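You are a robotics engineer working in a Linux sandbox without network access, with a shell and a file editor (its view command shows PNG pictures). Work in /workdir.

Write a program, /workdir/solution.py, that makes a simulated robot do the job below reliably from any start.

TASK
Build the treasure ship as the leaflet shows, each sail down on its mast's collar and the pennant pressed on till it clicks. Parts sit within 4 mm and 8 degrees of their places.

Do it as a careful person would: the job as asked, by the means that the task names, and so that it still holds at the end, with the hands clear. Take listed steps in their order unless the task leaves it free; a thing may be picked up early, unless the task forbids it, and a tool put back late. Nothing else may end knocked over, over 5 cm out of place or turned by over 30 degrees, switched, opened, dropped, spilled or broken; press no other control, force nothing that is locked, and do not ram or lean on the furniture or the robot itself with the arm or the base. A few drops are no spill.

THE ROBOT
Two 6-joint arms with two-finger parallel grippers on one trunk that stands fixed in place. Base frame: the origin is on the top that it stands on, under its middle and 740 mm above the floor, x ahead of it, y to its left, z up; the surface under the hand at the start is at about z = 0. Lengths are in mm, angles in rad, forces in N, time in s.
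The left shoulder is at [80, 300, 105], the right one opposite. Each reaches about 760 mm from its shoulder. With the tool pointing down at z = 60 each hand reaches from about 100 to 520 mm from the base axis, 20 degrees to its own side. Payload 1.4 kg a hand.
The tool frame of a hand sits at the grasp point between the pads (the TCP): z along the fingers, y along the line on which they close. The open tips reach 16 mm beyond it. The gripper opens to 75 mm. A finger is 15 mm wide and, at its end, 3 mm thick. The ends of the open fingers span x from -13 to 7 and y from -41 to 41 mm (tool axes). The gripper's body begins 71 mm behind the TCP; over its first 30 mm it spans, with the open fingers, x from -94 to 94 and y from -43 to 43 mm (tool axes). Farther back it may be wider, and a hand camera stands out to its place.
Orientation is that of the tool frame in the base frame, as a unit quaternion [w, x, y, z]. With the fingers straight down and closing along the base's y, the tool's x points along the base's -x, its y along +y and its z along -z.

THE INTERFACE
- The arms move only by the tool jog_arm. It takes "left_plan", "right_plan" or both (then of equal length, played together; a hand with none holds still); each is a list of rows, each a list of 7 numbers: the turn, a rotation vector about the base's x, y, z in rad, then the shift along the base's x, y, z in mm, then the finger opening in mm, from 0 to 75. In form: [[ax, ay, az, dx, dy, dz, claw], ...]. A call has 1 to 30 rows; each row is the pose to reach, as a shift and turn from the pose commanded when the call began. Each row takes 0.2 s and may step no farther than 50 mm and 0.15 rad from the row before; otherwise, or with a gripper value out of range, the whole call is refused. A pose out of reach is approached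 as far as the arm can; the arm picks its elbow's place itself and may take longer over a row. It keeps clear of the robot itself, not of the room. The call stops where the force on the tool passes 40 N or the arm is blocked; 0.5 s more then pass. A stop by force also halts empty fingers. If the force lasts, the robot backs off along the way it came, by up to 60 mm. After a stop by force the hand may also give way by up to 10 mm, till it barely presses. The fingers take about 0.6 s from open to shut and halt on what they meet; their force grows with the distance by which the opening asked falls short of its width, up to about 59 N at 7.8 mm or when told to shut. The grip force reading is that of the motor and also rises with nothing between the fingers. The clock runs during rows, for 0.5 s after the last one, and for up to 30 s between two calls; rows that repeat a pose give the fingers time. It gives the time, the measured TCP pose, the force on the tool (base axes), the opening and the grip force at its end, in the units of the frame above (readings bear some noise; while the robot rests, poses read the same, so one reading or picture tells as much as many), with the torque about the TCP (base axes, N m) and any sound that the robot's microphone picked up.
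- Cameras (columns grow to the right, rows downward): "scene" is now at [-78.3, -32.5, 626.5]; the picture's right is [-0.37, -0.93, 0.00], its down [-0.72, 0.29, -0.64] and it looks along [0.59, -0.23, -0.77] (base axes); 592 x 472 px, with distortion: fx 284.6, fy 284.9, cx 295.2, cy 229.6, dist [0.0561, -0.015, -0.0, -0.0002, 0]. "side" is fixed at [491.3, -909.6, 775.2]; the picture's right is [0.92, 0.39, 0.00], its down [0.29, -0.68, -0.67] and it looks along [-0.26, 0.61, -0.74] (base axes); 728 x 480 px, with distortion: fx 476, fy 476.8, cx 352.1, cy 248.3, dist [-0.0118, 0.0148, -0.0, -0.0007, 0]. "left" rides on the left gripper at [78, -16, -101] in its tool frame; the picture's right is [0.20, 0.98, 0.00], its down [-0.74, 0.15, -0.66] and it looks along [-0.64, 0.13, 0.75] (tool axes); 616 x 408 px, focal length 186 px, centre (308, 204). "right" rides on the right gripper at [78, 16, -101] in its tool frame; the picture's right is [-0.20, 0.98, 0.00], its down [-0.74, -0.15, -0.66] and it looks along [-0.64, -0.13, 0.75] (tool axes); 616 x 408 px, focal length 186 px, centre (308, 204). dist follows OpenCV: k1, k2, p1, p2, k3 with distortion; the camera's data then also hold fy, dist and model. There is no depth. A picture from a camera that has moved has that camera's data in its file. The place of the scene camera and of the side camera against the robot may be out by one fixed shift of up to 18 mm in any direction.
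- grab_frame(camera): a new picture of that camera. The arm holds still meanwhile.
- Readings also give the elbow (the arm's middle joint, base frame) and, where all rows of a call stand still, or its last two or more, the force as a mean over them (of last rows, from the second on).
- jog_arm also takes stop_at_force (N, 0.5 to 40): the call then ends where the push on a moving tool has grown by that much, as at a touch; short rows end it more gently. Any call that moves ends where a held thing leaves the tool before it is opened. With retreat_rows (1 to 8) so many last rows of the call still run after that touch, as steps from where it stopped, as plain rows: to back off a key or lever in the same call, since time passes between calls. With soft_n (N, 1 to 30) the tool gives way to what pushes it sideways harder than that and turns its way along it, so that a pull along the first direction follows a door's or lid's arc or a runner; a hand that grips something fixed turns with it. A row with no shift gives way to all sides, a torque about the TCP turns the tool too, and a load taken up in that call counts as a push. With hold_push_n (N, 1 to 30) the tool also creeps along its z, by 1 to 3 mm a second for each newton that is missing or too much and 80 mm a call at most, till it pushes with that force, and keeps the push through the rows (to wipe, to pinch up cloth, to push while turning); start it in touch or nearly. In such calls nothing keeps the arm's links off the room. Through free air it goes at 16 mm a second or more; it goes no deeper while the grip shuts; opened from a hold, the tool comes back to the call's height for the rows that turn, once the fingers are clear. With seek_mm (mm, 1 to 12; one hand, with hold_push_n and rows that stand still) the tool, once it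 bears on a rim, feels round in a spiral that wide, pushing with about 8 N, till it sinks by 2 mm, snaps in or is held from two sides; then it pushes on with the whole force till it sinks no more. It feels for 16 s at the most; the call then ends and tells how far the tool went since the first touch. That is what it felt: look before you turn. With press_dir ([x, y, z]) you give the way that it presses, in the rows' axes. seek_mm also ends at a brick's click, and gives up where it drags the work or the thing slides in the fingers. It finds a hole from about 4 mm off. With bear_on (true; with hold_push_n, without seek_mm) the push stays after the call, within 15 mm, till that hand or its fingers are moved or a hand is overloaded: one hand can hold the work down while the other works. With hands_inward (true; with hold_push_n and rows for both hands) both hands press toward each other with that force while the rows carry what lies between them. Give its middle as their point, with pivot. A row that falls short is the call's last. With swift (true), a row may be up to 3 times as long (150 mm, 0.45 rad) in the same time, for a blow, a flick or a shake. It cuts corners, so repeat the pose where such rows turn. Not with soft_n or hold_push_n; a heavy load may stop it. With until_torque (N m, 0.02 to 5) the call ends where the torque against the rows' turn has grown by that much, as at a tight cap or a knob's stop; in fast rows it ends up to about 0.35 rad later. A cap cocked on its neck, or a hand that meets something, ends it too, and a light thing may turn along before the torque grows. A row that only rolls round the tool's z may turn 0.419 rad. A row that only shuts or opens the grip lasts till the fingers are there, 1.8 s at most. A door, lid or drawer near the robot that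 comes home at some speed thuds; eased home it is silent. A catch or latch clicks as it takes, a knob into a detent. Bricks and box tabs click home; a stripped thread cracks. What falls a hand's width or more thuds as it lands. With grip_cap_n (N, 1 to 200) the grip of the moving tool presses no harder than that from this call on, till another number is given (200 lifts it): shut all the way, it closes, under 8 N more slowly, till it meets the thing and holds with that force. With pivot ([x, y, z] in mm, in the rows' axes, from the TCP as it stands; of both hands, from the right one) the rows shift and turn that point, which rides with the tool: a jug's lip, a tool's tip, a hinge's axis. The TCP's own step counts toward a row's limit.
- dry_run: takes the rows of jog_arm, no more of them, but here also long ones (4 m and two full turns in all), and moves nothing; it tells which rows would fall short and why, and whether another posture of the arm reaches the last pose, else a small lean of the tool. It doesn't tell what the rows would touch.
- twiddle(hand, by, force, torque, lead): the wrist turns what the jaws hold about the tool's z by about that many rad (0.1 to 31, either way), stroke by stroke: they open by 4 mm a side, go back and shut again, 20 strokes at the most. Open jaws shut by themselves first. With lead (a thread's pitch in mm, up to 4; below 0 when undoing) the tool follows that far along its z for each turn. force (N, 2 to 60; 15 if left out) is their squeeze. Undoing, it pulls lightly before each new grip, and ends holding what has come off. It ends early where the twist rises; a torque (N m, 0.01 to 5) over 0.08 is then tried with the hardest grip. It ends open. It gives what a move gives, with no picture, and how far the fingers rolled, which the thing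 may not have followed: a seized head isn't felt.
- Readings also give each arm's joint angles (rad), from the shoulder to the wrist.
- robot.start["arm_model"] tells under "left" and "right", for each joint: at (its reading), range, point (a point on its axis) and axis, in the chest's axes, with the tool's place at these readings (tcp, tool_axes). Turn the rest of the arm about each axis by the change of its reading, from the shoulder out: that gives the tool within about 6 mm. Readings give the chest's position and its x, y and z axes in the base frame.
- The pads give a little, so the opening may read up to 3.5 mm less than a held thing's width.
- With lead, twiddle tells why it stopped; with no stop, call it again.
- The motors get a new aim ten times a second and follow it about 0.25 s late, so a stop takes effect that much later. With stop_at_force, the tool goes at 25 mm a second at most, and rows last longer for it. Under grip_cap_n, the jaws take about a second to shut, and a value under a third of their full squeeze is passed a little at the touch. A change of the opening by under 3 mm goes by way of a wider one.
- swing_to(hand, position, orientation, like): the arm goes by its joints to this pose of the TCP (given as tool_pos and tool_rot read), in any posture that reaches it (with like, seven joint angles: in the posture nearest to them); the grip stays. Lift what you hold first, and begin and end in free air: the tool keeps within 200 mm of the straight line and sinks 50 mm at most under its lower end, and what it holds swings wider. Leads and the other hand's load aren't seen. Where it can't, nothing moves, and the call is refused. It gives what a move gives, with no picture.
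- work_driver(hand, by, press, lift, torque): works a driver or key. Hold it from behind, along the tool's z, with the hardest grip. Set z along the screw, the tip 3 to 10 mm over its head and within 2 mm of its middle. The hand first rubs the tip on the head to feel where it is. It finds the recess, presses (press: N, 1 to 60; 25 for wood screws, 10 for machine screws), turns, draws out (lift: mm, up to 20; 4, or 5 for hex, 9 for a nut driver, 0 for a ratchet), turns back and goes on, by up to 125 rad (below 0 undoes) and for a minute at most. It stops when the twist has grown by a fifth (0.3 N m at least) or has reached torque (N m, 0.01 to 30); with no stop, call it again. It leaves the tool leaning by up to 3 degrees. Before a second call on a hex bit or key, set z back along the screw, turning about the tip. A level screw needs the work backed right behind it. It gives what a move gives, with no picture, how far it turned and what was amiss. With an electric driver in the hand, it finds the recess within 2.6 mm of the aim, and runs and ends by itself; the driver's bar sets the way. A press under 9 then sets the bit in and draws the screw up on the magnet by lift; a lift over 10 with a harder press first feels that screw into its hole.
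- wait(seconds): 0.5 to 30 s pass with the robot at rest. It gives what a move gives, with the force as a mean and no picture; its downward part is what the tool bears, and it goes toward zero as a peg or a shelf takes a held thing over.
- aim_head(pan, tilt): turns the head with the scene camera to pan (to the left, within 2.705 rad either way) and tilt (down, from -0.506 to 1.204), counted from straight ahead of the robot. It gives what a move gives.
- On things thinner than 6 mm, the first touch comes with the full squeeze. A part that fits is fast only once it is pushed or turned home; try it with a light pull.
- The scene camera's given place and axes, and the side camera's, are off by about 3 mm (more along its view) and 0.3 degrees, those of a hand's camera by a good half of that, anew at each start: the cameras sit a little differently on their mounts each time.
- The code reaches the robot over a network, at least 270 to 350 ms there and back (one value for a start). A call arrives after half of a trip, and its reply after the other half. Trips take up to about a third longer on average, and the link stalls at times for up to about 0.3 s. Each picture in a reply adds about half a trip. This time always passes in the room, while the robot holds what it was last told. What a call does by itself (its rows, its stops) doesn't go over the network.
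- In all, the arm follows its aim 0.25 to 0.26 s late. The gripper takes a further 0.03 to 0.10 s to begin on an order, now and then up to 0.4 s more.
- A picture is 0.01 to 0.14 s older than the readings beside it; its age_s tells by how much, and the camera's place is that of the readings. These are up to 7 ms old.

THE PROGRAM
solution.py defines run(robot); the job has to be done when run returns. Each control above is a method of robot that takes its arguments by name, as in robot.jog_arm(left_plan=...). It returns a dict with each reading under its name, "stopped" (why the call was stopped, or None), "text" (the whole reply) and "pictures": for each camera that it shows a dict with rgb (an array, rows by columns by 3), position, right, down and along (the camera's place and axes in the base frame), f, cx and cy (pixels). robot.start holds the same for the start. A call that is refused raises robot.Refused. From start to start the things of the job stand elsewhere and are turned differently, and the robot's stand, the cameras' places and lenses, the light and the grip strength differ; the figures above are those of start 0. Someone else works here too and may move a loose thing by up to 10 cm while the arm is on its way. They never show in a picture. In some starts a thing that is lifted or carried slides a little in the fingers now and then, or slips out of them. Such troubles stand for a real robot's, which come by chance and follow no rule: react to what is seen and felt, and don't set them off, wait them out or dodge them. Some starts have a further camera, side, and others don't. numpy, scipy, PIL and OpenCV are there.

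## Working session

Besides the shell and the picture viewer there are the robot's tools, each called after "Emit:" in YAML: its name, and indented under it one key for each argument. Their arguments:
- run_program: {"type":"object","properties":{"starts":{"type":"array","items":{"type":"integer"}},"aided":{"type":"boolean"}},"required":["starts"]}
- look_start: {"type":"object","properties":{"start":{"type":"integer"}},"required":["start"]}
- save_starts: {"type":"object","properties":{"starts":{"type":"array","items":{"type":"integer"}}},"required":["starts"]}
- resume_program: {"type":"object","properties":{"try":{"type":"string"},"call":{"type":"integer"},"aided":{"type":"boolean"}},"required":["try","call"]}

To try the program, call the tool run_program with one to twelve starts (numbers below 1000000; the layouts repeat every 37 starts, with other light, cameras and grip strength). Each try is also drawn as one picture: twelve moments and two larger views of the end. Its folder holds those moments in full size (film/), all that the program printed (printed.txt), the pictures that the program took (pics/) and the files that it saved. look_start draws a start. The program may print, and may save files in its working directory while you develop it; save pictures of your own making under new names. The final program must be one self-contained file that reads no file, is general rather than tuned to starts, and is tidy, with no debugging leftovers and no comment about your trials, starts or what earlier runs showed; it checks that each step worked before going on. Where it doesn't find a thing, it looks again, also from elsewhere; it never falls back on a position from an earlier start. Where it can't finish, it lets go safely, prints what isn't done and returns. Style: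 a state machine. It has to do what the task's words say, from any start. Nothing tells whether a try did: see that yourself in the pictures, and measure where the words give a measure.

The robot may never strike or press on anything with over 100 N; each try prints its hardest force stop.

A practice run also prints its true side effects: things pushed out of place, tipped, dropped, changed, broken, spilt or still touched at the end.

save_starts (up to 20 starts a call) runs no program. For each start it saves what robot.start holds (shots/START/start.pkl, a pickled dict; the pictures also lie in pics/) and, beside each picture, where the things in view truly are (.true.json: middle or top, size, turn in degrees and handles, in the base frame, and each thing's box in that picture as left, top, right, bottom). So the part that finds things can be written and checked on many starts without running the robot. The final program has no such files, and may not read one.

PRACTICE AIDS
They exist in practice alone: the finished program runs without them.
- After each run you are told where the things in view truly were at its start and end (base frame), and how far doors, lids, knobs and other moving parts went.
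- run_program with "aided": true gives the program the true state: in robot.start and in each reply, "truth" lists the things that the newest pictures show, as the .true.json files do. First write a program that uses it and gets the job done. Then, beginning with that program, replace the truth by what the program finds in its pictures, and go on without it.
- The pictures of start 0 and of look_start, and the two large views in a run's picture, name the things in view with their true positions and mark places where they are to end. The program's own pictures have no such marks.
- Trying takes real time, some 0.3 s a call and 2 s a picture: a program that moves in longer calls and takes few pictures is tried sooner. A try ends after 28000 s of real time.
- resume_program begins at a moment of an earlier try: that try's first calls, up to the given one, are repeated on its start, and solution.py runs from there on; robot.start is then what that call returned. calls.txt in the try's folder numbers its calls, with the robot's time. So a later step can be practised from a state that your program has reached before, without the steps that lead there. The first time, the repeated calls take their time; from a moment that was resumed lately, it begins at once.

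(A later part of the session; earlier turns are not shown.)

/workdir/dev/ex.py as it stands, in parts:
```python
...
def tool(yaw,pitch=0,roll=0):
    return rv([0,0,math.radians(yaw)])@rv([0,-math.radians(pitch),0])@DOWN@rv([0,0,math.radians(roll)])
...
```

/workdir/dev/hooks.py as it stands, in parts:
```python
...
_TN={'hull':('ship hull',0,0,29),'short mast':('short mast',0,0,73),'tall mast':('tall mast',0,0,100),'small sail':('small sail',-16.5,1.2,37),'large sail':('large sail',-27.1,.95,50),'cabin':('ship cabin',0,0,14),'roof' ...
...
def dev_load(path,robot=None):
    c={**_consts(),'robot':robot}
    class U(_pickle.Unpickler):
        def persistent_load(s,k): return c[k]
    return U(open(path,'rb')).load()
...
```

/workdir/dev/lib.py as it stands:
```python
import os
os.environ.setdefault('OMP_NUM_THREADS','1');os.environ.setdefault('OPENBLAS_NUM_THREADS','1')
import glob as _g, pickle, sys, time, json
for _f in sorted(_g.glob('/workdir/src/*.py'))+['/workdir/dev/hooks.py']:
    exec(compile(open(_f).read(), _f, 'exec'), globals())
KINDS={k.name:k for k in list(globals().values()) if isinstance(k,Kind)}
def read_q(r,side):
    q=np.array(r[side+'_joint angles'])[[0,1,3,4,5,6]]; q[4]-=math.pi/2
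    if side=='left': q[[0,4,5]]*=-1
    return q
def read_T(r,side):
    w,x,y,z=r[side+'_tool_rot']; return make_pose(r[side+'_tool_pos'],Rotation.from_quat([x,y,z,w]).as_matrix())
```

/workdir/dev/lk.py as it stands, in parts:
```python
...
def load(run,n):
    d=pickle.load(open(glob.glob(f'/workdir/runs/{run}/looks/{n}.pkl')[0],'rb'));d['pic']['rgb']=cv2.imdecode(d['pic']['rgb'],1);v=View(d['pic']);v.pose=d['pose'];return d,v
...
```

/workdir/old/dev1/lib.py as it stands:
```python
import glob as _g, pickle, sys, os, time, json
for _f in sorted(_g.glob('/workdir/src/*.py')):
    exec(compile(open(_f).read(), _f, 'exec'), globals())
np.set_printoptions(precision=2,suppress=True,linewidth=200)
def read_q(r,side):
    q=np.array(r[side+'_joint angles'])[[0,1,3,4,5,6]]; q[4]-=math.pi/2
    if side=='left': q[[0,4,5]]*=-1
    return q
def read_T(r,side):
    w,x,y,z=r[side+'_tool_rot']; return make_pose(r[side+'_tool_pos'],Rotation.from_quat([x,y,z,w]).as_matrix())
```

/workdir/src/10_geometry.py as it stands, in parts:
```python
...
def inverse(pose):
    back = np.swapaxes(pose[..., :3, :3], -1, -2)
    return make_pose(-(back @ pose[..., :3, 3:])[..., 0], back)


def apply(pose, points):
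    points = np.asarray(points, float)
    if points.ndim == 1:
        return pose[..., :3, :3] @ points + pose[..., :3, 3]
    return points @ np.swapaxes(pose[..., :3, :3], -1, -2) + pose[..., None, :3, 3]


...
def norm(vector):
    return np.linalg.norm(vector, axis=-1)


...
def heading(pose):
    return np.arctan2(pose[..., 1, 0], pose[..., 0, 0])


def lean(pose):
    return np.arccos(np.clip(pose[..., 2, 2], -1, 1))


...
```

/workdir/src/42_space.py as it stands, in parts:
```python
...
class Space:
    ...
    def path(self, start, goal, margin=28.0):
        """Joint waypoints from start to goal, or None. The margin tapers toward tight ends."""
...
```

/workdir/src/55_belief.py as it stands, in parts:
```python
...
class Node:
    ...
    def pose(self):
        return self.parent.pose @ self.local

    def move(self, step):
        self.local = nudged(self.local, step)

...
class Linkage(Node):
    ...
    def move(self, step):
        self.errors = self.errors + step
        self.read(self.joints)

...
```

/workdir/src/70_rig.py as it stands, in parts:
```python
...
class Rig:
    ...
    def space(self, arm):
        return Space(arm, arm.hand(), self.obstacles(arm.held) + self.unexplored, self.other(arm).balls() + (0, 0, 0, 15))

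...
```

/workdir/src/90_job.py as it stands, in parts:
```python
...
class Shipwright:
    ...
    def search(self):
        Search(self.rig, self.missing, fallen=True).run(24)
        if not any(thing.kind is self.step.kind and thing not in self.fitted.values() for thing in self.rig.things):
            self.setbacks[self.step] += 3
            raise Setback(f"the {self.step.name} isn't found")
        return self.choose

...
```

View /workdir/tmp/a.png

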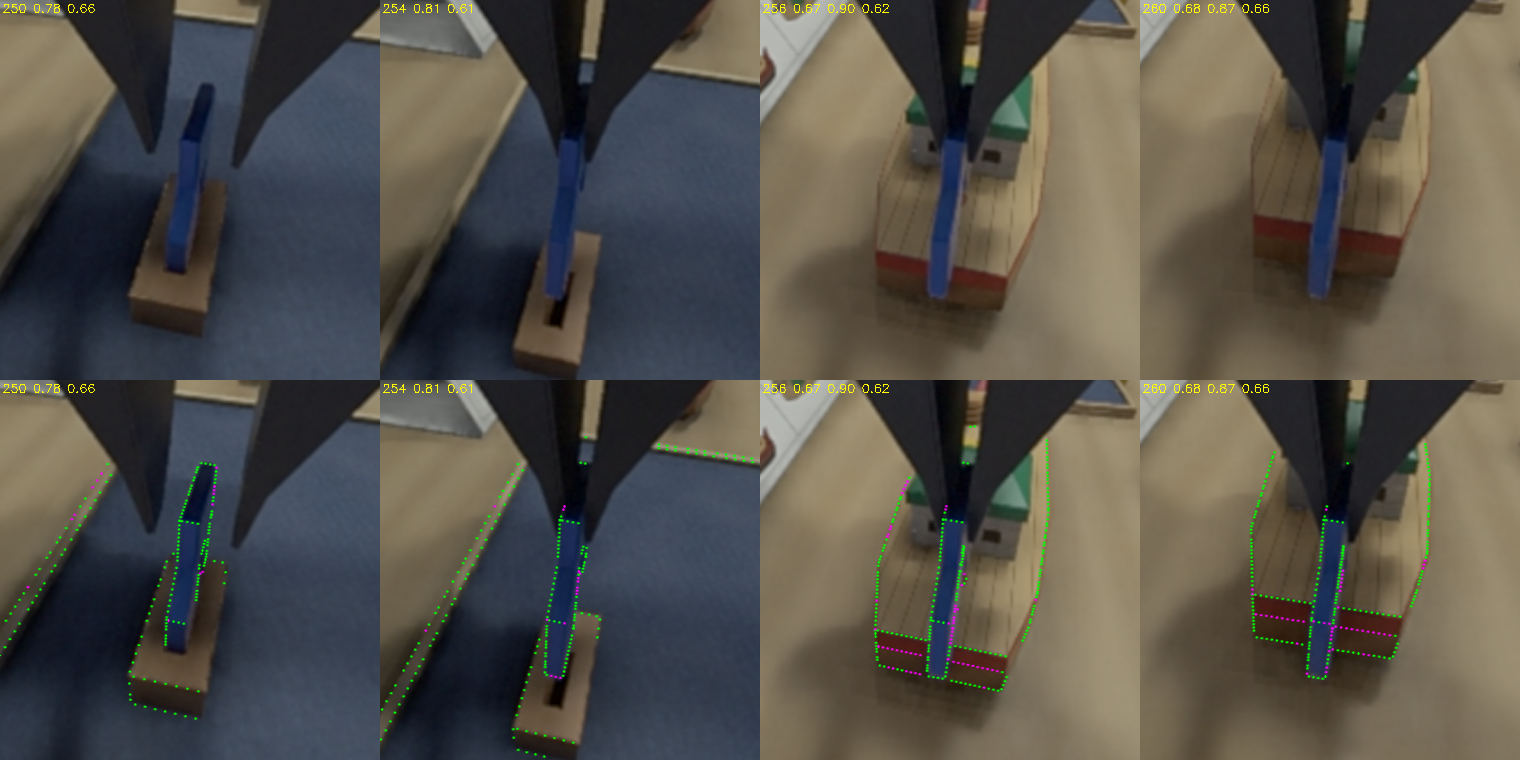

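```bash
cd /workdir; cat > tmp/stat.py <<'E'
import sys,glob,re,collections
for f in sorted(glob.glob(f'/workdir/runs/{sys.argv[1]}_*/log.txt')):
    out=[];cur=None
    for l in open(f):
        w=l.split()
        if w[1]=='STATE':
            if cur: out.append('%s@%s:%d%s'%(cur[0],cur[3],cur[1],'*'*cur[2])) if cur[1] or cur[2] else None
            cur=[''.join(x[:4] for x in w[3:]),0,0,w[0].split('/')[0]] if w[2] in('fit','lay_down') else None
        elif cur and w[1]=='BLOCKED': cur[1]+=1
        elif cur and w[1]=='look' and '*' in l.split('|')[-1]: cur[2]+=1
    print(f.split('start')[1][:-8],*out)
E
python tmp/stat.py 017; grep -h "in hand" runs/017*/log.txt | tr -d '[]' | awk '{for(i=4;i<=9;i++){s[i]+=$i*$i}; n++} END{for(i=4;i<=9;i++) printf "%.2f ", sqrt(s[i]/n); print n}'; grep -h TEXT runs/017*/log.txt | cut -d' ' -f3- | sed 's/[0-9.-]\+/N/g' | sort | uniq -c | sort -rn | cut -c1-220 | head -20
```

```text
16 ches@145:7* rudd@258:0* rudd@283:3 aftmast@328:1 largsail@521:0***
2 rudd@309:10*
21 portbarr@120:3 roof@251:0* rudd@355:10 aftmast@472:3 foremast@546:9
32 ches@170:3 rudd@299:1
36 portbarr@63:3 ches@129:1 rudd@254:10* rudd@346:10*** foremast@512:9 penn@794:2
4 rudd@329:4 foremast@435:3
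8 ches@177:1* roof@240:10 tallmast@459:3
9 roof@190:0* rudd@218:1 aftmast@247:7 tallmast@305:1
1.57 1.39 1.31 1.33 1.01 1.16 118
      9 left hand out of reach, approached as far as the arm can: row N (row N: the arm would meet the robot's body; short by N mm and N rad)
      6 heard: snap
      5 right hand out of reach, approached as far as the arm can: row N (row N: the arm would meet the robot's body; short by N mm and N rad)
      1 stopped in row N (left hand): the held thing left the tool; the commanded pose is now the measured one
      1 heard: thud
```

```bash
cd /workdir; W=200 ./lg 017_21 76 100 | grep -v " sag"; echo; W=200 ./lg 017_21 276 300 | grep -v " sag"; W=200 ./lg 017_21 316 341 | grep -v " sag"
```

```text
76/240 grasp [ 0.2 -1.5 -0.2] 18.6 20
77/240 look r | hull 0.18 e73.0,-58.6,-0.0 y3 t0/0 z0 | barrel 0.68 e1.7,-0.6,0.4 y0 t1/1 z0
79/244 look r | hull 0.10 e73.0,-58.6,-0.0 y3 t0/0 z0 | barrel 0.67 e1.5,-1.5,0.3 y0 t2/2 z31
79/244 in hand [ 0.1 0.7 -0.7 -1.6 -0.6 0.2] 18.6
79/244 STATE fit port barrel
81/248 look r | hull 0.01** e72.0,-58.6,-0.0 y2 t0/0 z0 | rig 0.87 | barrel 0.67 e1.3,-0.4,1.1 y0 t1/2 z56
83/251 look r | hull 0.04** e72.0,-58.6,-0.0 y2 t0/0 z0 | rig 0.86 | barrel 0.71 e0.2,-0.2,1.6 y0 t0/1 z50
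83/251 SETBACK the hull isn't seen where it should be
83/251 STATE recover port barrel
87/262 look r | rig 0.77 | barrel 0.78 e2.6,-2.6,-0.3 y0 t2/1 z40
89/266 look r | rig 0.80 | barrel 0.76 e1.8,-2.2,0.6 y0 t0/1 z16
90/269 lower 2 [-0. -0. 1.4 0.2 -0. 0.1]
91/272 lower -5 [ 1.6 -0.9 -0.2 -0.2 -0.4 0.1]
95/279 look r | rig 0.78 | barrel 0.63 e2.1,-2.2,-0.0 y0 t0/0 z0
97/285 look r | hull 0.10 e72.0,-58.7,-0.0 y2 t0/0 z0
99/290 look r | hull 0.09 e72.0,-58.7,-0.0 y2 t0/0 z0

276/674 look l | cargo 0.82 | rudder 0.73 e-0.4,-0.2,-0.6 y0 t12/4 z7
278/677 look l | cargo 0.24** | rudder 0.81 e-1.1,0.4,-1.2 y0 t12/4 z34
278/677 in hand [-3.9 7.3 1.9 -6.5 -2.7 -1.7] 5.4
278/677 STATE fit rudder
280/680 look l | hull -0.04** e49.3,147.4,-3.0 y-21 t0/4 z-1 | cargo 0.04 | rudder 0.69 e-1.6,0.6,-5.6 y2 t7/12 z54
282/684 look l | hull -0.04** e48.3,147.4,-2.0 y-21 t0/3 z-1 | cargo 0.03 | rudder 0.66 e-0.6,0.6,-6.4 y1 t7/12 z51
282/684 SETBACK the hull isn't seen where it should be
282/684 STATE recover rudder
284/688 look l | cargo 0.05 | rudder 0.70* e-1.8,3.3,-7.9 y-1 t1/8 z44
286/692 look l | cargo 0.07 | rudder 0.71 e-1.3,2.9,-7.4 y-1 t2/7 z29
287/695 lower 2 [-0.6 -1.3 2.5 -0.2 0.2 0.1]
288/698 lower -5 [-3.1 -1.3 -4.9 -0.3 0.2 -0.2]
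289/700 lower -10 [ -3.4 -2.8 -10.8 -0.3 0.4 -0.2]
293/707 look l | cargo 0.05 | rudder 0.36** e0.2,38.1,16.0 y5 t1/79 z-6
293/707 SETBACK the rudder isn't seen where it should be
293/707 STATE recover rudder
294/707 look l | cargo 0.04 | rudder 0.40 e0.2,38.1,16.0 y5 t1/79 z-6
296/712 look l | cargo 0.03 | rudder 0.15** e0.2,38.1,16.0 y5 t1/79 z-6
298/715 look l | cargo 0.03 | rudder 0.23** e0.2,38.1,16.0 y5 t1/79 z-6
300/718 look l | cargo 0.07 | hull 0.05 e47.3,146.4,0.0 y-21 t0/0 z0
316/752 look l | cargo 0.09 | rudder 0.52* e-0.3,-1.9,2.3 y7 t79/81 z28
316/752 in hand [-0.5 3. 1.9 -1.4 -3.9 -3.2] 5.3
316/752 STATE fit rudder
318/758 look l | hull 0.08 e47.1,146.5,0.0 y-21 t0/0 z0 | cargo 0.01 | rudder 0.72 e-0.3,-2.4,2.6 y0 t1/5 z53
320/762 look l | hull 0.07 e47.1,146.5,0.0 y-21 t0/0 z0 | cargo 0.01 | rudder 0.72 e-0.1,-0.8,3.0 y0 t1/5 z49
320/762 SETBACK the hull isn't seen where it should be
320/762 STATE recover rudder
323/771 look l | hull 0.07 e47.1,146.5,0.0 y-21 t0/0 z0 | rudder 0.83 e0.8,1.9,3.0 y0 t39/43 z21
325/775 look l | hull 0.06 e47.1,146.5,0.0 y-21 t0/0 z0 | rudder 0.82 e0.7,1.9,2.4 y-0 t39/42 z-1
326/778 lower 2 [-0.1 0.3 2.3 0.1 -0. 0.1]
327/781 lower -5 [-0.4 -1.6 1.4 -0.5 -0.1 0. ]
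331/787 look l | hull -0.05** e47.0,146.6,0.0 y-21 t0/0 z0 | rudder 0.82 e2.0,0.1,0.7 y0 t39/41 z-15
332/787 look l | hull -0.04** e47.0,146.6,0.0 y-21 t0/0 z0
334/792 look l | hull 0.06 e47.0,146.6,0.0 y-21 t0/0 z0 | rig 0.49** | cargo 0.02 
336/796 look l | hull 0.03 e47.0,146.6,0.0 y-21 t0/0 z0 | cargo 0.03 
341/814 look r | hull 0.75 e2.1,0.2,0.0 y-0 t0/0 z0 | rig 0.79 
341/814 STATE choose rudder
341/814 ===== move rudder left cost 7.7 w 6.0 at [-7.5 0. 56. ] [ 0. 0. -1.] pitch [40, 0] from [127. 46. -10.] LAST [189. 46. 6.] -66
341/814 STATE fetch rudder
```

```bash
cd /workdir; cat > tmp/moves.py <<'E'
# true moves of things between looks while not held
import sys,glob,pickle,os,numpy as np
for run in sys.argv[1:]:
    d=f'/workdir/runs/{run.replace("_","_start")}/looks';last={};out=[]
    for n in sorted(int(f[:-4]) for f in os.listdir(d)):
        for t in pickle.load(open(f'{d}/{n}.pkl','rb'))['truth']:
            if any(k in t['name'] for k in('hull','tray','leaflet')):
                p=np.r_[t['centre'][:2],t['yaw']];k=t['name'].split()[1 if 'leaf' not in t['name'] else 2]
                if k in last and np.abs(p-last[k][1]).max()>1.5: out.append(f'{k}@{last[k][0]}-{n}{(p-last[k][1]).round().astype(int)}')
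                last[k]=(n,p)
    print(run,*out)
E
python tmp/moves.py 017_{2,4,8,9,16,21,32,36}; W=170 ./lg 017_21 258 276 | grep -v " sag"
```

```text
017_2 hull@403-406[ 0 -2  0]
017_4
017_8 rigging@708-712[ 2  1 -1] rigging@720-724[ 4 -2  0]
017_9
017_16
017_21 hull@67-69[-71  57  -3] cargo@274-276[-2 -1  0] cargo@276-278[7 7 0] hull@278-280[ -47 -148   21] cargo@278-280[ -84 -170   -3] cargo@282-284[13 14  4] rigging@278-284[  8 -33   3]
017_32 rigging@518-520[-1  2  0]
017_36
258/638 look l | hull 0.76 e2.2,-0.3,0.0 y-0 t0/0 z0 | cargo 0.78 | cabin 0.62 e2.6,-0.6,0.3 y0 t0/0 z40 | roof 0.56 e4.0,-1.5,-0.1 y1 t0/1 z72
258/638 poise 12.5 [ 0.3 -0.7 12.2] [-0. -0. -0.1]
259/641 lower 0 [ 0.1 0. 0.9 0.1 -0.3 -0. ]
260/644 lower -6 [ 0. -0.4 0.6 -0.3 -0.3 0.2]
263/650 STATE check roof
264/650 look l | hull 0.75 e2.1,-0.4,0.0 y-0 t0/0 z0 | cargo 0.74 | cabin 0.55 e2.5,-0.6,0.4 y0 t0/0 z40 | roof 0.64 e2.5,-0.7,0.1 y-0 t0/0 z61
264/650 STATE choose roof
264/650 ===== move rudder left cost 4.4 w 6.0 at [-7.1 0. 56. ] [ 0.3 0. -1. ] pitch [15, 15] from [381. 395. 8.] LAST [279. 203. 6.] -87
264/650 STATE fetch rudder
266/655 look l | cargo 0.82 | rudder 0.74 e2.0,-1.4,-0.0 y-1 t0/1 z7
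268/659 look l | cargo 0.85 | rudder 0.73 e1.8,-1.4,-0.1 y-1 t1/1 z7
270/663 look l | cargo 0.75 | rudder 0.69 e1.6,-1.4,-0.1 y-1 t2/1 z7
272/667 look l | cargo 0.78 | rudder 0.72* e-0.1,-1.8,0.1 y1 t7/1 z7
274/671 look l | cargo 0.81 | rudder 0.77* e-3.4,-1.2,0.0 y0 t13/1 z7
275/674 grasp [0.3 0.5 1. ] 5.4 6.0
276/674 look l | cargo 0.82 | rudder 0.73 e-0.4,-0.2,-0.6 y0 t12/4 z7
```

View /workdir/runs/017_start21/film.png

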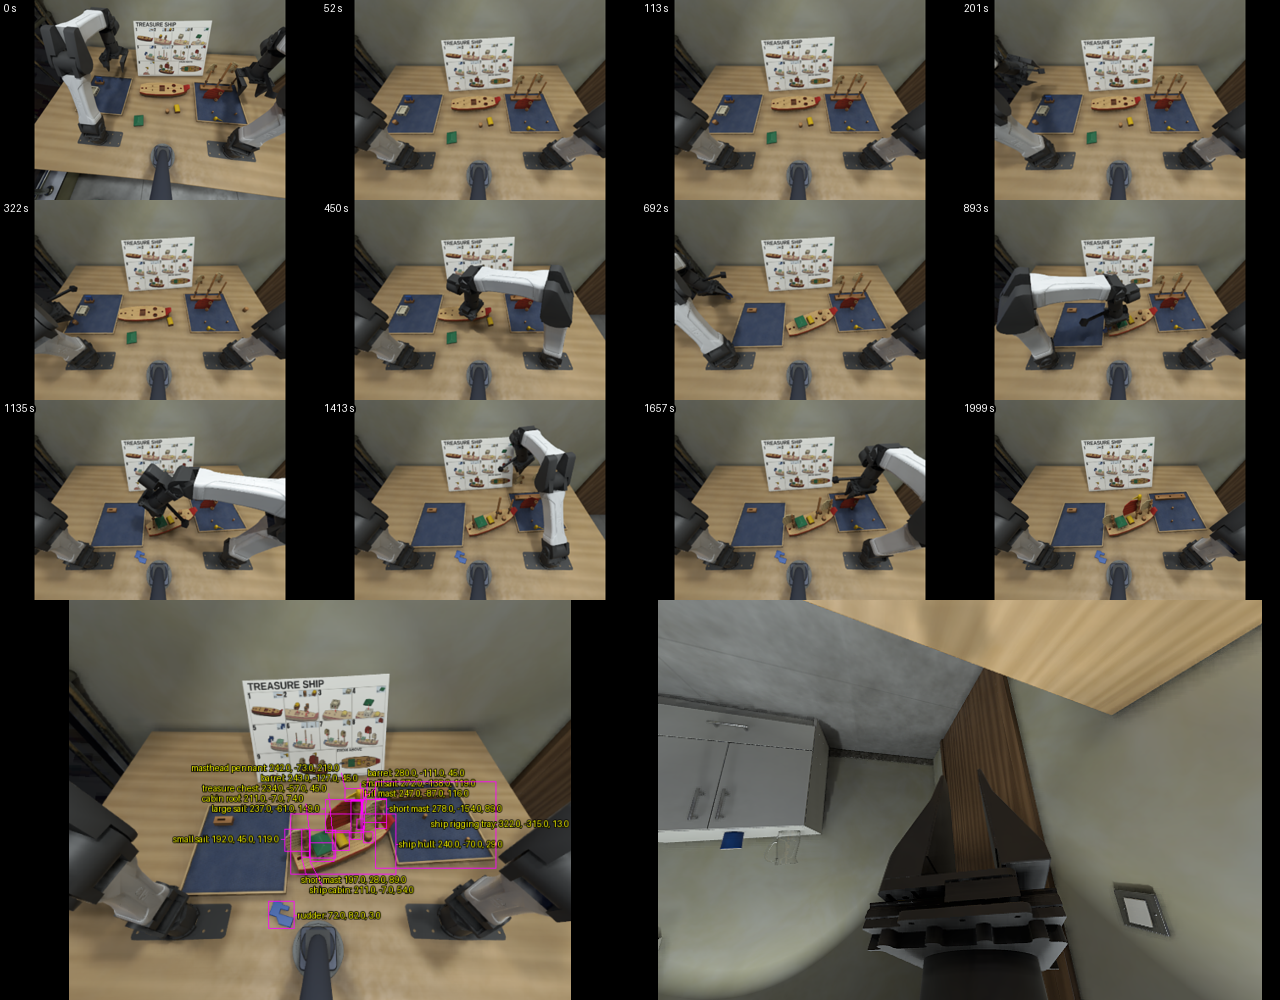

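```bash
cd /workdir; for s in 4 32 36; do grep -B3 "robot's body" runs/017_start$s/log.txt | grep -E "move|body" | sed 's/  */ /g; s/hand out of reach, approached as far as the arm can//; s/the arm would meet the//' | cut -c1-170 | head -10; done; cat > tmp/t.py <<'E'
import sys; sys.path.insert(0,'/workdir/dev')
from lib import *
import glob,re
os.chdir('/workdir/tmp');np.set_printoptions(precision=2)
for s in (4,32,36):
    for l in open(f'/workdir/runs/017_start{s}/log.txt'):
        if "robot's body" in l:
            n=l.split('/')[0];job,_=dev_load(f'/workdir/runs/017_start{s}/states/{n}.pkl');a=job.rig.arms[l.split()[2]]
            print(s,n,a.side,a.linkage.joints,a.command[:3,3].round(),a.command[:3,2],'true',a.tool.pose[:3,3].round(),'gap',job.rig.space(a).gap(a.joints).round())
E
python tmp/t.py
```

```text
644/1666 TEXT left : row 4 (row 4:  robot's body; short by 7.0 mm and 0.017 rad)
649/1678 TEXT left : row 4 (row 4:  robot's body; short by 7.0 mm and 0.017 rad)
654/1690 TEXT left : row 4 (row 4:  robot's body; short by 6.0 mm and 0.017 rad)
659/1701 TEXT left : row 4 (row 4:  robot's body; short by 6.0 mm and 0.017 rad)
664/1712 TEXT left : row 4 (row 4:  robot's body; short by 7.0 mm and 0.017 rad)
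669/1723 TEXT left : row 4 (row 4:  robot's body; short by 4.0 mm and 0.0 rad)
674/1734 TEXT left : row 4 (row 4:  robot's body; short by 7.0 mm and 0.017 rad)
679/1744 TEXT left : row 4 (row 4:  robot's body; short by 4.0 mm and 0.0 rad)
144/388 TEXT left : row 4 (row 4:  robot's body; short by 5.0 mm and 0.017 rad)
179/445 TEXT right : row 2 (row 2:  robot's body; short by 9.0 mm and 0.0 rad)
179/445 ===== move roof right cost 8.6 w 56 at [-6.3 0. 18.9] [ 0.5 0. -0.9] pitch [31, 30] from [ 63. 171. 0.] LAST [355. 23. 61.] 83
182/449 TEXT right : row 2 (row 2:  robot's body; short by 4.0 mm and 0.0 rad)
187/458 TEXT right : row 2 (row 2:  robot's body; short by 8.0 mm and 0.0 rad)
192/468 TEXT right : row 2 (row 2:  robot's body; short by 6.0 mm and 0.0 rad)
780/1704 TEXT right : row 5 (row 5:  robot's body; short by 6.0 mm and 0.035 rad)
4 644 left [-1.33  0.59  1.51  0.34  0.46  0.45] [ 132. -227.   52.] [-0.29 -0.67 -0.68] true [ 139. -224.   39.] gap 17.0
4 649 left [-1.33  0.6   1.5   0.34  0.47  0.46] [ 132. -226.   48.] [-0.3  -0.66 -0.68] true [ 138. -224.   35.] gap 15.0
4 654 left [-1.33  0.6   1.5   0.33  0.46  0.45] [ 132. -230.   52.] [-0.29 -0.68 -0.68] true [ 138. -227.   39.] gap 15.0
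4 659 left [-1.33  0.6   1.5   0.34  0.47  0.45] [ 132. -228.   51.] [-0.3  -0.67 -0.68] true [ 138. -225.   38.] gap 16.0
4 664 left [-1.33  0.59  1.51  0.34  0.47  0.45] [ 131. -225.   50.] [-0.3  -0.66 -0.68] true [ 137. -222.   37.] gap 16.0
4 669 left [-1.33  0.6   1.5   0.32  0.46  0.44] [ 132. -230.   51.] [-0.29 -0.68 -0.68] true [ 137. -227.   38.] gap 14.0
4 674 left [-1.32  0.59  1.5   0.35  0.47  0.46] [ 132. -226.   53.] [-0.3  -0.67 -0.68] true [ 137. -223.   40.] gap 18.0
4 679 left [-1.33  0.61  1.49  0.35  0.47  0.45] [ 132. -228.   48.] [-0.3  -0.66 -0.69] true [ 137. -225.   35.] gap 15.0
32 144 left [-1.07 -0.37  2.61  0.92  0.82  1.51] [ 52. 126.  27.] [-0.64 -0.34 -0.69] true [ 47. 122.  26.] gap -5.0
36 179 right [ 1.55  0.38  1.67  0.47 -0.19 -0.27] [ 49. 170.  74.] [-0.18  0.58 -0.79] true [ 71. 146.  54.] gap 25.0
36 182 right [ 1.55  0.39  1.65  0.48 -0.2  -0.27] [ 50. 172.  76.] [-0.19  0.58 -0.79] true [ 70. 148.  55.] gap 25.0
36 187 right [ 1.54  0.38  1.67  0.46 -0.21 -0.26] [ 50. 172.  75.] [-0.19  0.59 -0.78] true [ 70. 149.  54.] gap 25.0
36 192 right [ 1.53  0.36  1.7   0.44 -0.21 -0.27] [ 54. 168.  72.] [-0.19  0.59 -0.78] true [ 73. 145.  51.] gap 22.0
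36 780 right [-0.25 -0.43  2.52  0.99 -0.05  0.26] [ 185. -311.   33.] [ 0.07  0.03 -1.  ] true [ 184. -309.   30.] gap -1.0
```

```bash
cd /workdir; cat > tmp/fitlog.py <<'E'
# compact: relative error (part - hull) at the last look before each lower
import sys,re,numpy as np
np.set_printoptions(precision=1,suppress=True)
for a in sys.argv[1:]:
    run,s,n0=a.split('_');on=False;print('==',a)
    for l in open(f'/workdir/runs/{run}_start{s}/log.txt'):
        w=l.split();n=w[0].split('/')[0]
        if w[1]=='=====': mv=' '.join(w[3:])
        if w[1]=='in': ih=' '.join(w[1:])
        if w[1]=='STATE':
            on=n==n0 and w[2] in('fit','lay_down')
            if on: print(mv,ih)
        if not on: continue
        if w[1]=='look':
            E=[np.array(m,float) for m in re.findall(r'e(-?[\d.]+),(-?[\d.]+),(-?[\d.]+)',l)];t=l.split('|')[-1].split()
            look=f'{n} q{t[-5]} rel {E[-1]-E[0]} {t[-3]} {t[-2]}' if len(E)>1 else ''
        if w[1]=='poise': po=re.search(r'\[.*?\]',l).group()
        if w[1]=='lower' and look: print(' '.join(f'{look} poise {po} low {" ".join(l.replace("["," ").split()[3:6])}'.split()));look=''
E
python tmp/fitlog.py 017_9_247 017_36_512 017_21_546 017_16_145 017_8_240 017_2_309
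```

```text
== 017_9_247
short mast left cost 4.0 w 8 at [-4.4 0. 85.9] [ 0.7 0. -0.7] pitch [45, 45] from [ 409. -117. 8.] LAST [354. 217. 16.] -29 in hand [-1.3 0.1 0.5 -0. -1.1 0.4] 6.9
253 q0.75 rel [-2.5 0.1 0.7] y0 t0/2 poise [ 0.1 0.3 29.7] low 5.5 -1.9 24.5
257 q0.75 rel [-1.9 0.5 0.9] y0 t0/2 poise [ 0.3 0.6 28.9] low 1.7 -0.7 24.2
261 q0.74 rel [-1.8 0.5 0.3] y0 t0/2 poise [-0.4 0.3 30.3] low 5.5 -2.3 24.7
265 q0.76 rel [-2.5 0. 0.7] y0 t0/2 poise [ 0.2 -0.5 29.7] low 1.7 -0.6 23.1
271 q0.73 rel [-2.9 0.3 1. ] y0 t0/1 poise [ 0.2 0.5 30. ] low 5.5 -1.2 24.9
275 q0.72 rel [-2.7 1.1 0.6] y0 t0/1 poise [ 0.7 0.1 30.6] low 1. -0.5 23.9
281 q0.72 rel [-3.2 0.7 0.7] y0 t0/1 poise [ 0.7 0. 29.7] low 4.4 -2.1 24.7
285 q0.73 rel [-2.5 0.9 1.3] y0 t0/2 poise [ 0.6 -0.4 29.3] low 1.7 -1.2 18.4
== 017_36_512
short mast right cost 3.7 w 8 at [-4.4 0. 85.9] [ 0.7 0. -0.7] pitch [45, 45] from [ 410. -266. 8.] LAST [ 339. -140. 16.] 39 in hand [-2.7 -0.4 1.9 0.1 -3. -0.4] 6.9
520 q0.67 rel [-1. -1.1 0.3] y0 t0/2 poise [ 0.7 0.5 29.3] low 7.6 4.6 24.
526 q0.66 rel [-1.3 -2. 0.9] y0 t0/2 poise [-0.6 -0.1 27.9] low 6.3 4.6 23.9
530 q0.68 rel [-1.6 -1.8 1. ] y0 t0/2 poise [-0.3 -0.1 29. ] low 6.8 5.2 24.2
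536 q0.66 rel [-2.8 -2.6 0.6] y0 t0/2 poise [ 0.3 0.1 28.6] low 1.9 2. 23.1
540 q0.71 rel [-2.4 -2.3 1.2] y0 t0/2 poise [ 0.2 -0.5 28.2] low 6.9 4.6 24.6
548 q0.72 rel [-3. -2.8 0.7] y0 t0/2 poise [ 2.1 0.8 29.7] low 7.5 4.6 24.6
556 q0.69 rel [-3.2 -3.4 0.8] y0 t0/2 poise [-0.5 0.1 27.8] low 6.4 4.3 24.5
562 q0.68 rel [-3.6 -3.3 0.9] y0 t0/2 poise [-0. 0.5 29. ] low 3.6 1.3 24.3
566 q0.70 rel [-3.1 -2.6 0.8] y0 t0/2 poise [ 0.1 -0. 28.8] low 6.9 4.6 24.5
572 q0.70 rel [-3.7 -3.2 0.8] y0 t0/2 poise [-0.6 0.5 28.8] low 2.2 2.1 17.8
== 017_21_546
short mast right cost 3.8 w 8 at [ 4.4 0. 85.9] [-0.7 0. -0.7] pitch [45, 45] from [ 405. -240. 8.] LAST [ 279. -157. 16.] -111 in hand [ 1.9 0.2 0.4 -0. -0.3 -0.1] 6.8
552 q0.72 rel [-1.4 -2.9 1.1] y0 t0/1 poise [-0.3 -0.4 29.1] low 1.8 0.5 23.4
560 q0.72 rel [-2.7 -3.6 1.1] y0 t0/2 poise [-0.1 -1. 30.1] low 4.4 1.4 24.1
564 q0.74 rel [-2.7 -4.2 1.1] y0 t0/2 poise [-0.1 0.1 30.1] low 2.5 2.5 24.5
570 q0.73 rel [-2.3 -4. 1.5] y0 t0/2 poise [-0.4 0.2 28.5] low 1.4 0.5 22.6
574 q0.73 rel [-1.4 -4.6 1.7] y0 t0/2 poise [ 0.3 0.5 30.7] low 3.8 1.8 24.6
580 q0.74 rel [-1.5 -4.5 1.1] y0 t0/2 poise [-0.7 -0.2 29.1] low 4.8 2. 24.5
586 q0.75 rel [-1.8 -4. 1.7] y0 t0/2 poise [ 0.4 0.1 30.7] low 4.4 1.1 24.8
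590 q0.74 rel [-1.7 -5.1 1.3] y0 t0/3 poise [-0.5 -0.4 29.3] low 2.7 0.6 22.9
594 q0.72 rel [-1.5 -5.4 1.2] y0 t0/3 poise [ 0.7 -0.6 30.2] low 5.3 2.3 24.7
598 q0.71 rel [-2.4 -5. 1.7] y0 t0/3 poise [ 0.9 -0.1 29.7] low 2.6 1.1 18.5
== 017_16_145
chest left cost 5.4 w 40 at [-4. 0. 28.3] [ 0.3 0. -1. ] pitch [15, 15] from [251. 266. 8.] LAST [ 315. -119. 30.] -22 in hand [-0.2 0.1 0.2 0.2 0.6 -0.1] 39.5
155 q0.64 rel [-0.8 -0.5 0.4] y-3 t1/4 poise [-1.5 -0.5 18.9] low -0.4 -0.4 9.
159 q0.68 rel [-1.4 -0.6 0.5] y-2 t0/3 poise [-0. 0.8 15. ] low 1.2 -1.2 10.8
163 q0.65 rel [-1.5 -0.6 2.5] y-2 t1/4 poise [ 0.3 -0.4 17. ] low 0.7 -0.5 11.7
167 q0.70 rel [-1.9 -0.9 2.3] y-2 t1/3 poise [-0.2 -0.4 16.8] low 1.8 -1.3 9.9
171 q0.69 rel [-1.1 -0.3 2.1] y-2 t0/3 poise [-0.2 -0.6 14.6] low -0.6 -1.1 10.1
177 q0.70 rel [-2.1 -0.4 2.1] y-2 t0/3 poise [-0.4 0.3 14.6] low 1.1 -0.5 11.6
181 q0.69 rel [-1.3 -0.6 1.6] y-2 t0/2 poise [ 0.5 -0.2 20.1] low 1.1 -0.5 12.1
185 q0.75 rel [-1.5 -0.9 1.5] y-2 t0/3 poise [ 0.5 0.5 13. ] low 2.6 -1.6 4.4
== 017_8_240
roof left cost 10.4 w 56 at [-3.3 0. 24.3] [ 0.5 0. -0.9] pitch [22, 30] from [494. 228. -0.] LAST [389. -9. 61.] -95 in hand [ 0.8 -1.2 -1.2 3.6 1.3 2.1] 55.0
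248 q0.47 rel [-1.8 0.5 -0.6] y-4 t1/4 poise [-0. 0.2 11.1] low 1.4 -1.5 7.
254 q0.46 rel [-1.2 0.8 0.1] y-4 t1/4 poise [-0.3 0.5 11.8] low 1. -0.6 7.
258 q0.48 rel [-1.6 1. 0.1] y-5 t1/4 poise [ 0.2 0.1 12.7] low -0.4 -1. 6.7
264 q0.47 rel [-1.8 1.2 0.2] y-4 t1/4 poise [-0.8 -0.1 11.8] low 0.3 -0.1 5.8
270 q0.47 rel [-1. 1.1 -0.1] y-5 t1/4 poise [ 0.1 0.6 11.4] low 1.4 -1.4 7.
276 q0.47 rel [-1.1 1. 0.3] y-5 t1/4 poise [ 0.2 0.8 12.9] low 0.5 0.4 6.
284 q0.46 rel [-0.8 0.7 0.1] y-5 t1/4 poise [-1.7 0. 11.7] low 0.9 -2.8 7.1
292 q0.48 rel [-1.8 0.2 -0.5] y-4 t1/4 poise [ 0.5 -0.3 12.1] low 2.2 -1.9 5.6
298 q0.42 rel [-1.1 0.5 -0.2] y-4 t1/5 poise [-0.3 0. 12.4] low 1.1 -1.4 7.3
304 q0.49 rel [-1.4 1.3 0.1] y-4 t2/4 poise [-0.8 -0.1 12.7] low 1.4 -3.6 5.5
== 017_2_309
rudder left cost 4.5 w 6.0 at [-10. 0. 55.3] [ 0.3 0. -1. ] pitch [15, 15] from [351. 124. 8.] LAST [305. -79. 6.] -88 in hand [ 0.9 0.9 0.1 -0.9 0.8 -1.1] 5.0
315 q0.71 rel [1.5 1.3 0.8] y6 t0/2 poise [ 0.2 0. 23.8] low 0.2 -0.5 18.9
319 q0.72 rel [0.9 1.7 1.4] y6 t0/2 poise [-0.5 -0.3 24.3] low -0.6 -1.3 18.6
323 q0.72 rel [1.6 1.2 1.3] y5 t0/2 poise [ 0.2 0.9 24.3] low 0.3 0.2 18.6
327 q0.71 rel [1.1 0.8 1.2] y6 t0/2 poise [ 0. -0.5 23.1] low 0.3 -1.6 18.4
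333 q0.67 rel [1.7 1.5 1.4] y5 t0/2 poise [ 0. -0.2 23.4] low 0.2 -0.9 18.6
337 q0.70 rel [1.7 0.9 1.6] y5 t0/2 poise [ 0.1 0.1 23.6] low 0.7 -1. 18.6
345 q0.71 rel [1.5 1.5 2.1] y5 t0/2 poise [ 0. 1.7 24.1] low -0.1 1.6 19.1
353 q0.73 rel [0.9 1.9 2.2] y6 t0/2 poise [ 0. -1.5 24.3] low -0.6 -1.9 19.1
361 q0.72 rel [1.1 1.6 1.7] y5 t0/2 poise [-0.3 3.1 23.6] low -0.3 2.8 19.1
369 q0.72 rel [1.5 2. 1.6] y6 t0/2 poise [-0.1 -1.9 23.7] low -0.3 -2.4 19.4
```

```bash
cd /workdir; W=170 ./lg 017_36 498 520 "look|hand|grasp" | sed 's/| cargo [^|]*//'; SZ=500 PAD=12 COLS=3 ./lk2 017_36 510 520 572
```

```text
500/1106 look r | hull 0.70 e-0.7,-1.2,-0.0 y-0 t0/0 z0 | rig 0.76 | tall mast 0.80 e-0.9,-1.1,-0.0 y0 t0/0 z16
502/1112 look r | rig 0.71 | short mast 0.83 e-0.2,-0.9,0.0 y0 t0/0 z8
504/1116 look r | rig 0.68 | short mast 0.83 e-0.1,-0.6,0.0 y0 t0/0 z8
506/1119 look r | rig 0.63 | short mast 0.84 e0.0,-1.0,0.1 y0 t1/0 z8
508/1123 look r | rig 0.62 | short mast 0.82 e-0.1,-0.9,0.0 y0 t1/0 z8
509/1126 grasp [-0.2 0.2 -0.8] 6.9 8
510/1126 look r | rig 0.63 | short mast 0.76 e-0.3,-0.8,-0.1 y0 t4/0 z8
512/1128 look r | rig 0.66 | short mast 0.73 e-1.2,-0.5,-0.1 y0 t4/1 z40
512/1128 in hand [-2.7 -0.4 1.9 0.1 -3. -0.4] 6.9
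514/1132 look r | hull 0.74 e-1.5,-1.1,-0.0 y-0 t0/0 z0 | rig 0.82 | short mast 0.70 e-1.0,-1.4,-0.7 y0 t1/3 z60
516/1136 look r | hull 0.72 e-1.3,-1.1,-0.0 y-0 t0/0 z0 | rig 0.83 | short mast 0.73 e-2.1,-1.7,-0.1 y0 t1/3 z51
518/1139 look r | hull 0.73 e-1.1,-1.2,-0.0 y-0 t0/0 z0 | rig 0.86 | short mast 0.68 e-2.2,-2.8,0.7 y0 t0/3 z44
520/1143 look r | hull 0.73 e-1.1,-1.0,-0.0 y0 t0/0 z0 | rig 0.84 | short mast 0.67 e-2.1,-2.1,0.3 y0 t0/2 z45
```

View /workdir/tmp/a.png

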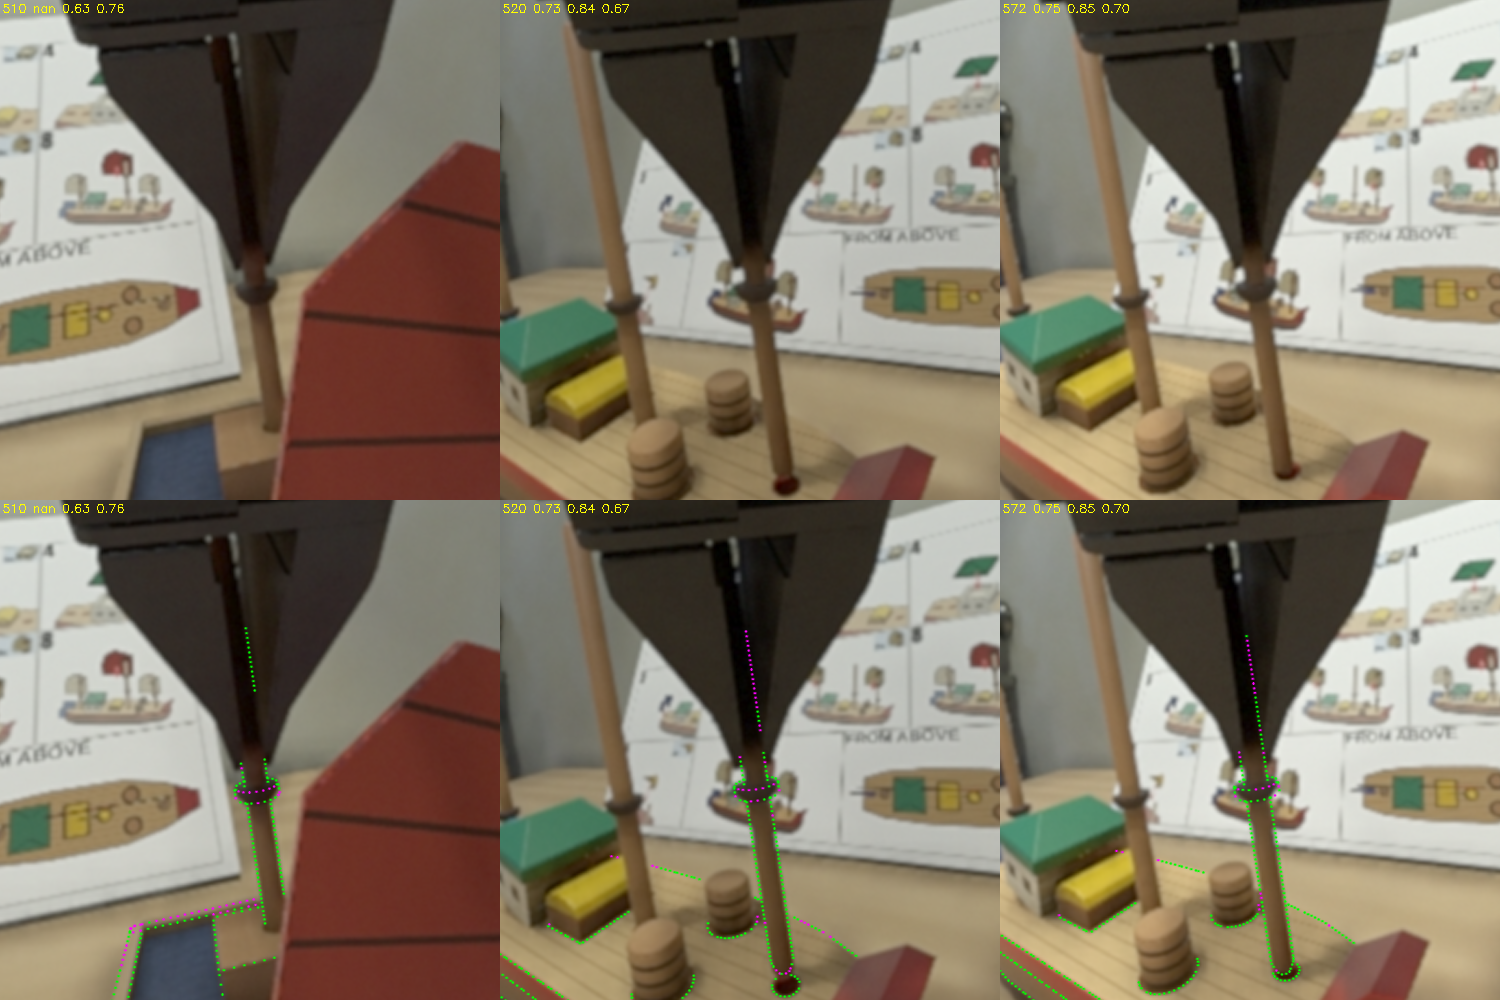

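```bash
cd /workdir; cat > tmp/holds.py <<'E'
import sys; sys.path.insert(0,'/workdir/dev')
from lib import *
import glob
from lib import _TN
os.chdir('/workdir/tmp')
def L(d,n): return pickle.load(open(f'{d}/looks/{n}.pkl','rb'))
def err(k,pose,truth):
    nm,*c=_TN[k];c=apply(pose,c);T=[t for t in truth if t['name']==nm]
    if not T: return None
    t=min(T,key=lambda t:norm(t['centre']-c));per=360/KINDS[k].folds
    return np.r_[c-t['centre'],(heading(pose)/DEG-t['yaw']+per/2)%per-per/2 if per>20 else 0,lean(pose)/DEG-t['tilt']]
def holds(pat):
  for d in sorted(glob.glob('/workdir/runs/'+pat)):
    cur=None
    for l in open(d+'/log.txt'):
        w=l.split();n=int(w[0].split('/')[0])
        if w[1]=='STATE' and w[2]=='fetch': cur=dict(d=d,n=n,pre=[],post=[],late=[]);ph='pre'
        elif not cur: continue
        elif w[1]=='look': cur[ph].append(n)
        elif w[1]=='grasp': ph='post'
        elif w[1]=='lower': ph='late'
        elif w[1]=='STATE' and w[2]=='fit': cur['fit']=n
        elif w[1]=='STATE':
            if 'fit' in cur and ph=='late': yield cur
            cur=None
if __name__=='__main__':
  R={}
  for h in holds(sys.argv[1]+'*'):
    job,_=dev_load(f"{h['d']}/states/{h['fit']}.pkl");k=job.move.thing.kind.name
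    a,b,c=L(h['d'],h['pre'][-1]),L(h['d'],h['post'][0]),L(h['d'],h['post'][-1])
    nom=inverse(job.move.grasp);pre=inverse(b['tool'])@a['things'][-1][1]
    eh=err('hull',c['things'][0][1],c['truth'])
    if eh is None: continue
    E=[err(k,p,c['truth']) for p in(c['tool']@nom,c['tool']@pre,c['things'][-1][1])]
    if E[0] is None: continue
    R.setdefault(k,[]).append(np.array(E)-eh*[1,1,1,1,0])
    P=[]
    for n in h['post']+h['late']:
        x=L(h['d'],n);e=err(k,x['tool']@nom,x['truth'])
        if e is not None: P.append((n,np.r_[e[:3]@x['tool'][:3,:3],e[3:]]))
    for (n0,p),(n1,q) in zip(P,P[1:]):
        if norm((p-q)[:3])>2.8 or abs(p-q)[3]>3.5: print('jump',h['d'][-7:],k,n0,n1,p-q)
  for k,v in R.items():
    v=np.array(v);print('%-11s'%k,len(v),*[('nom','pre','cur')[i]+str(np.sqrt((np.c_[norm(v[:,i,:2]),v[:,i,2:]]**2).mean(0))) for i in range(3)])
E
python tmp/holds.py 017
```

```text
jump start16 barrel 119 121 [-4.3 -0.   1.1  0.   0.4]
jump start16 cabin 203 205 [ 6.2 -0.7 -5.2 -0.2  0.2]
jump start16 rudder 283 285 [ 1.1 -4.4  0.2  0.1 -0.3]
jump _start2 barrel 186 188 [-0.1 -9.8 -3.1  0.  -0.3]
jump _start2 chest 234 236 [-2.1  3.2 -1.  -0.2 -1.1]
jump _start2 cabin 259 261 [-2.9  3.3  0.1  0.7 -0.7]
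jump _start2 roof 284 286 [  3.9 -10.6  -3.   -0.1  -0.5]
jump _start2 short mast 496 498 [ 6.8  7.2 -8.9  0.   0.5]
jump _start2 tall mast 521 523 [ 2.5  3.2 -3.1  0.  -1. ]
jump _start2 short mast 552 554 [ 6.7  6.3 -8.5  0.   1.2]
jump _start2 small sail 584 586 [ 0.6 -3.3 -1.1  0.3  0.3]
jump _start2 large sail 729 731 [ 4.   1.1 -3.  -0.6  0.5]
jump start21 barrel 120 123 [ 1.8 -2.6 -0.4  0.   1.8]
jump start21 barrel 167 170 [-3.4 -2.  -0.8  0.  -0.7]
jump start21 chest 198 201 [4.7 4.3 1.2 0.3 0.6]
jump start21 roof 251 254 [ 4.2  2.5  2.2 -0.2  2.8]
jump start21 rudder 355 357 [ 2.6 -1.2  5.3 -0.5  1.5]
jump start21 tall mast 519 521 [-2.2  2.1  0.5  0.   2.2]
jump start21 short mast 546 548 [-3.5  1.1  2.1  0.  -1. ]
jump start21 small sail 619 621 [-2.8  2.7  1.5 -0.2 -0.2]
jump start21 small sail 672 674 [-3.7 -0.3 -0.1 -0.3 -0.2]
jump start21 pennant 828 830 [ -1.4   1.8   0.5 -10.8   0.6]
jump start32 barrel 73 76 [-4.4  4.2 -0.3  0.   0.7]
jump start32 barrel 112 114 [ 6.2 -6.1 -2.1  0.  -0.6]
jump start32 chest 170 173 [-5.3 -2.4  5.8  0.   0.6]
jump start32 cabin 229 231 [-4.8  1.   0.1  0.4 -0.4]
jump start32 roof 263 265 [-0.4 -3.2  0.6  0.2  0.1]
jump start32 rudder 299 301 [-2.6 -1.8  1.9 -0.7  1.6]
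jump start32 short mast 337 339 [ 2.5  4.1 -1.4  0.   0.5]
jump start32 small sail 425 427 [-1.2 -3.7  0.4 -0.6 -1. ]
jump start32 small sail 483 485 [-1.5 -2.4 -1.2  0.9  1.7]
jump start36 cabin 160 162 [-2.1 -2.4  0.7 -0.4 -0.7]
jump start36 rudder 344 346 [-0.1  0.9 -0.2  4.9  2.1]
jump start36 rudder 346 348 [ 0.8  0.7 -1.  67.6  0.2]
jump start36 rudder 348 350 [  0.6   0.6  -0.1 -12.6  -1.5]
jump start36 tall mast 481 483 [-3.1 -1.5  1.5  0.   0.9]
jump _start4 small sail 534 536 [ 0.3 -3.2 -0.7  0.2  0.3]
jump _start8 barrel 119 121 [ 3.1  0.6 -0.3  0.  -1.1]
jump _start8 chest 177 179 [-1.1  2.4  5.1  0.6  0.9]
jump _start9 roof 190 192 [-0.3  0.8  5.6 -0.2  3.8]
jump _start9 short mast 340 342 [-0.7 -2.9 -0.3  0.   2.2]
barrel      15 nom[1.3 1.3 0.3 0.6] pre[1.3 0.9 0.3 0.6] cur[1.2 0.9 0.3 0.9]
chest       8 nom[0.9 2.  0.3 0.5] pre[1.6 1.8 0.4 0.5] cur[1.1 0.9 0.9 1.2]
cabin       8 nom[1.5 1.3 0.4 0.6] pre[1.5 0.6 0.4 0.5] cur[1.  0.8 0.4 0.4]
roof        9 nom[1.4 1.9 0.4 1. ] pre[1.4 1.9 0.5 1. ] cur[1.1 0.4 1.7 1.2]
rudder      8 nom[10.4  2.  11.4 24.2] pre[10.9  1.9 11.7 26.1] cur[11.8  2.8 11.8 25.8]
short mast  16 nom[1.1 1.3 0.3 0.9] pre[0.9 0.7 0.3 1. ] cur[1.8 0.7 0.3 1.3]
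tall mast   8 nom[1.6 1.9 0.3 0.5] pre[1.4 1.1 0.3 0.5] cur[1.4 1.1 0.3 0.8]
small sail  15 nom[1.5 2.  0.5 0.6] pre[2.  0.7 0.6 0.5] cur[1.7 0.8 0.5 0.7]
large sail  8 nom[2.  4.3 0.6 0.7] pre[1.9 1.3 0.6 0.8] cur[1.6 1.1 0.5 0.6]
pennant     6 nom[2.7 0.9 5.3 1. ] pre[2.5 1.3 5.2 0.9] cur[2.6 1.3 1.6 1.2]
```

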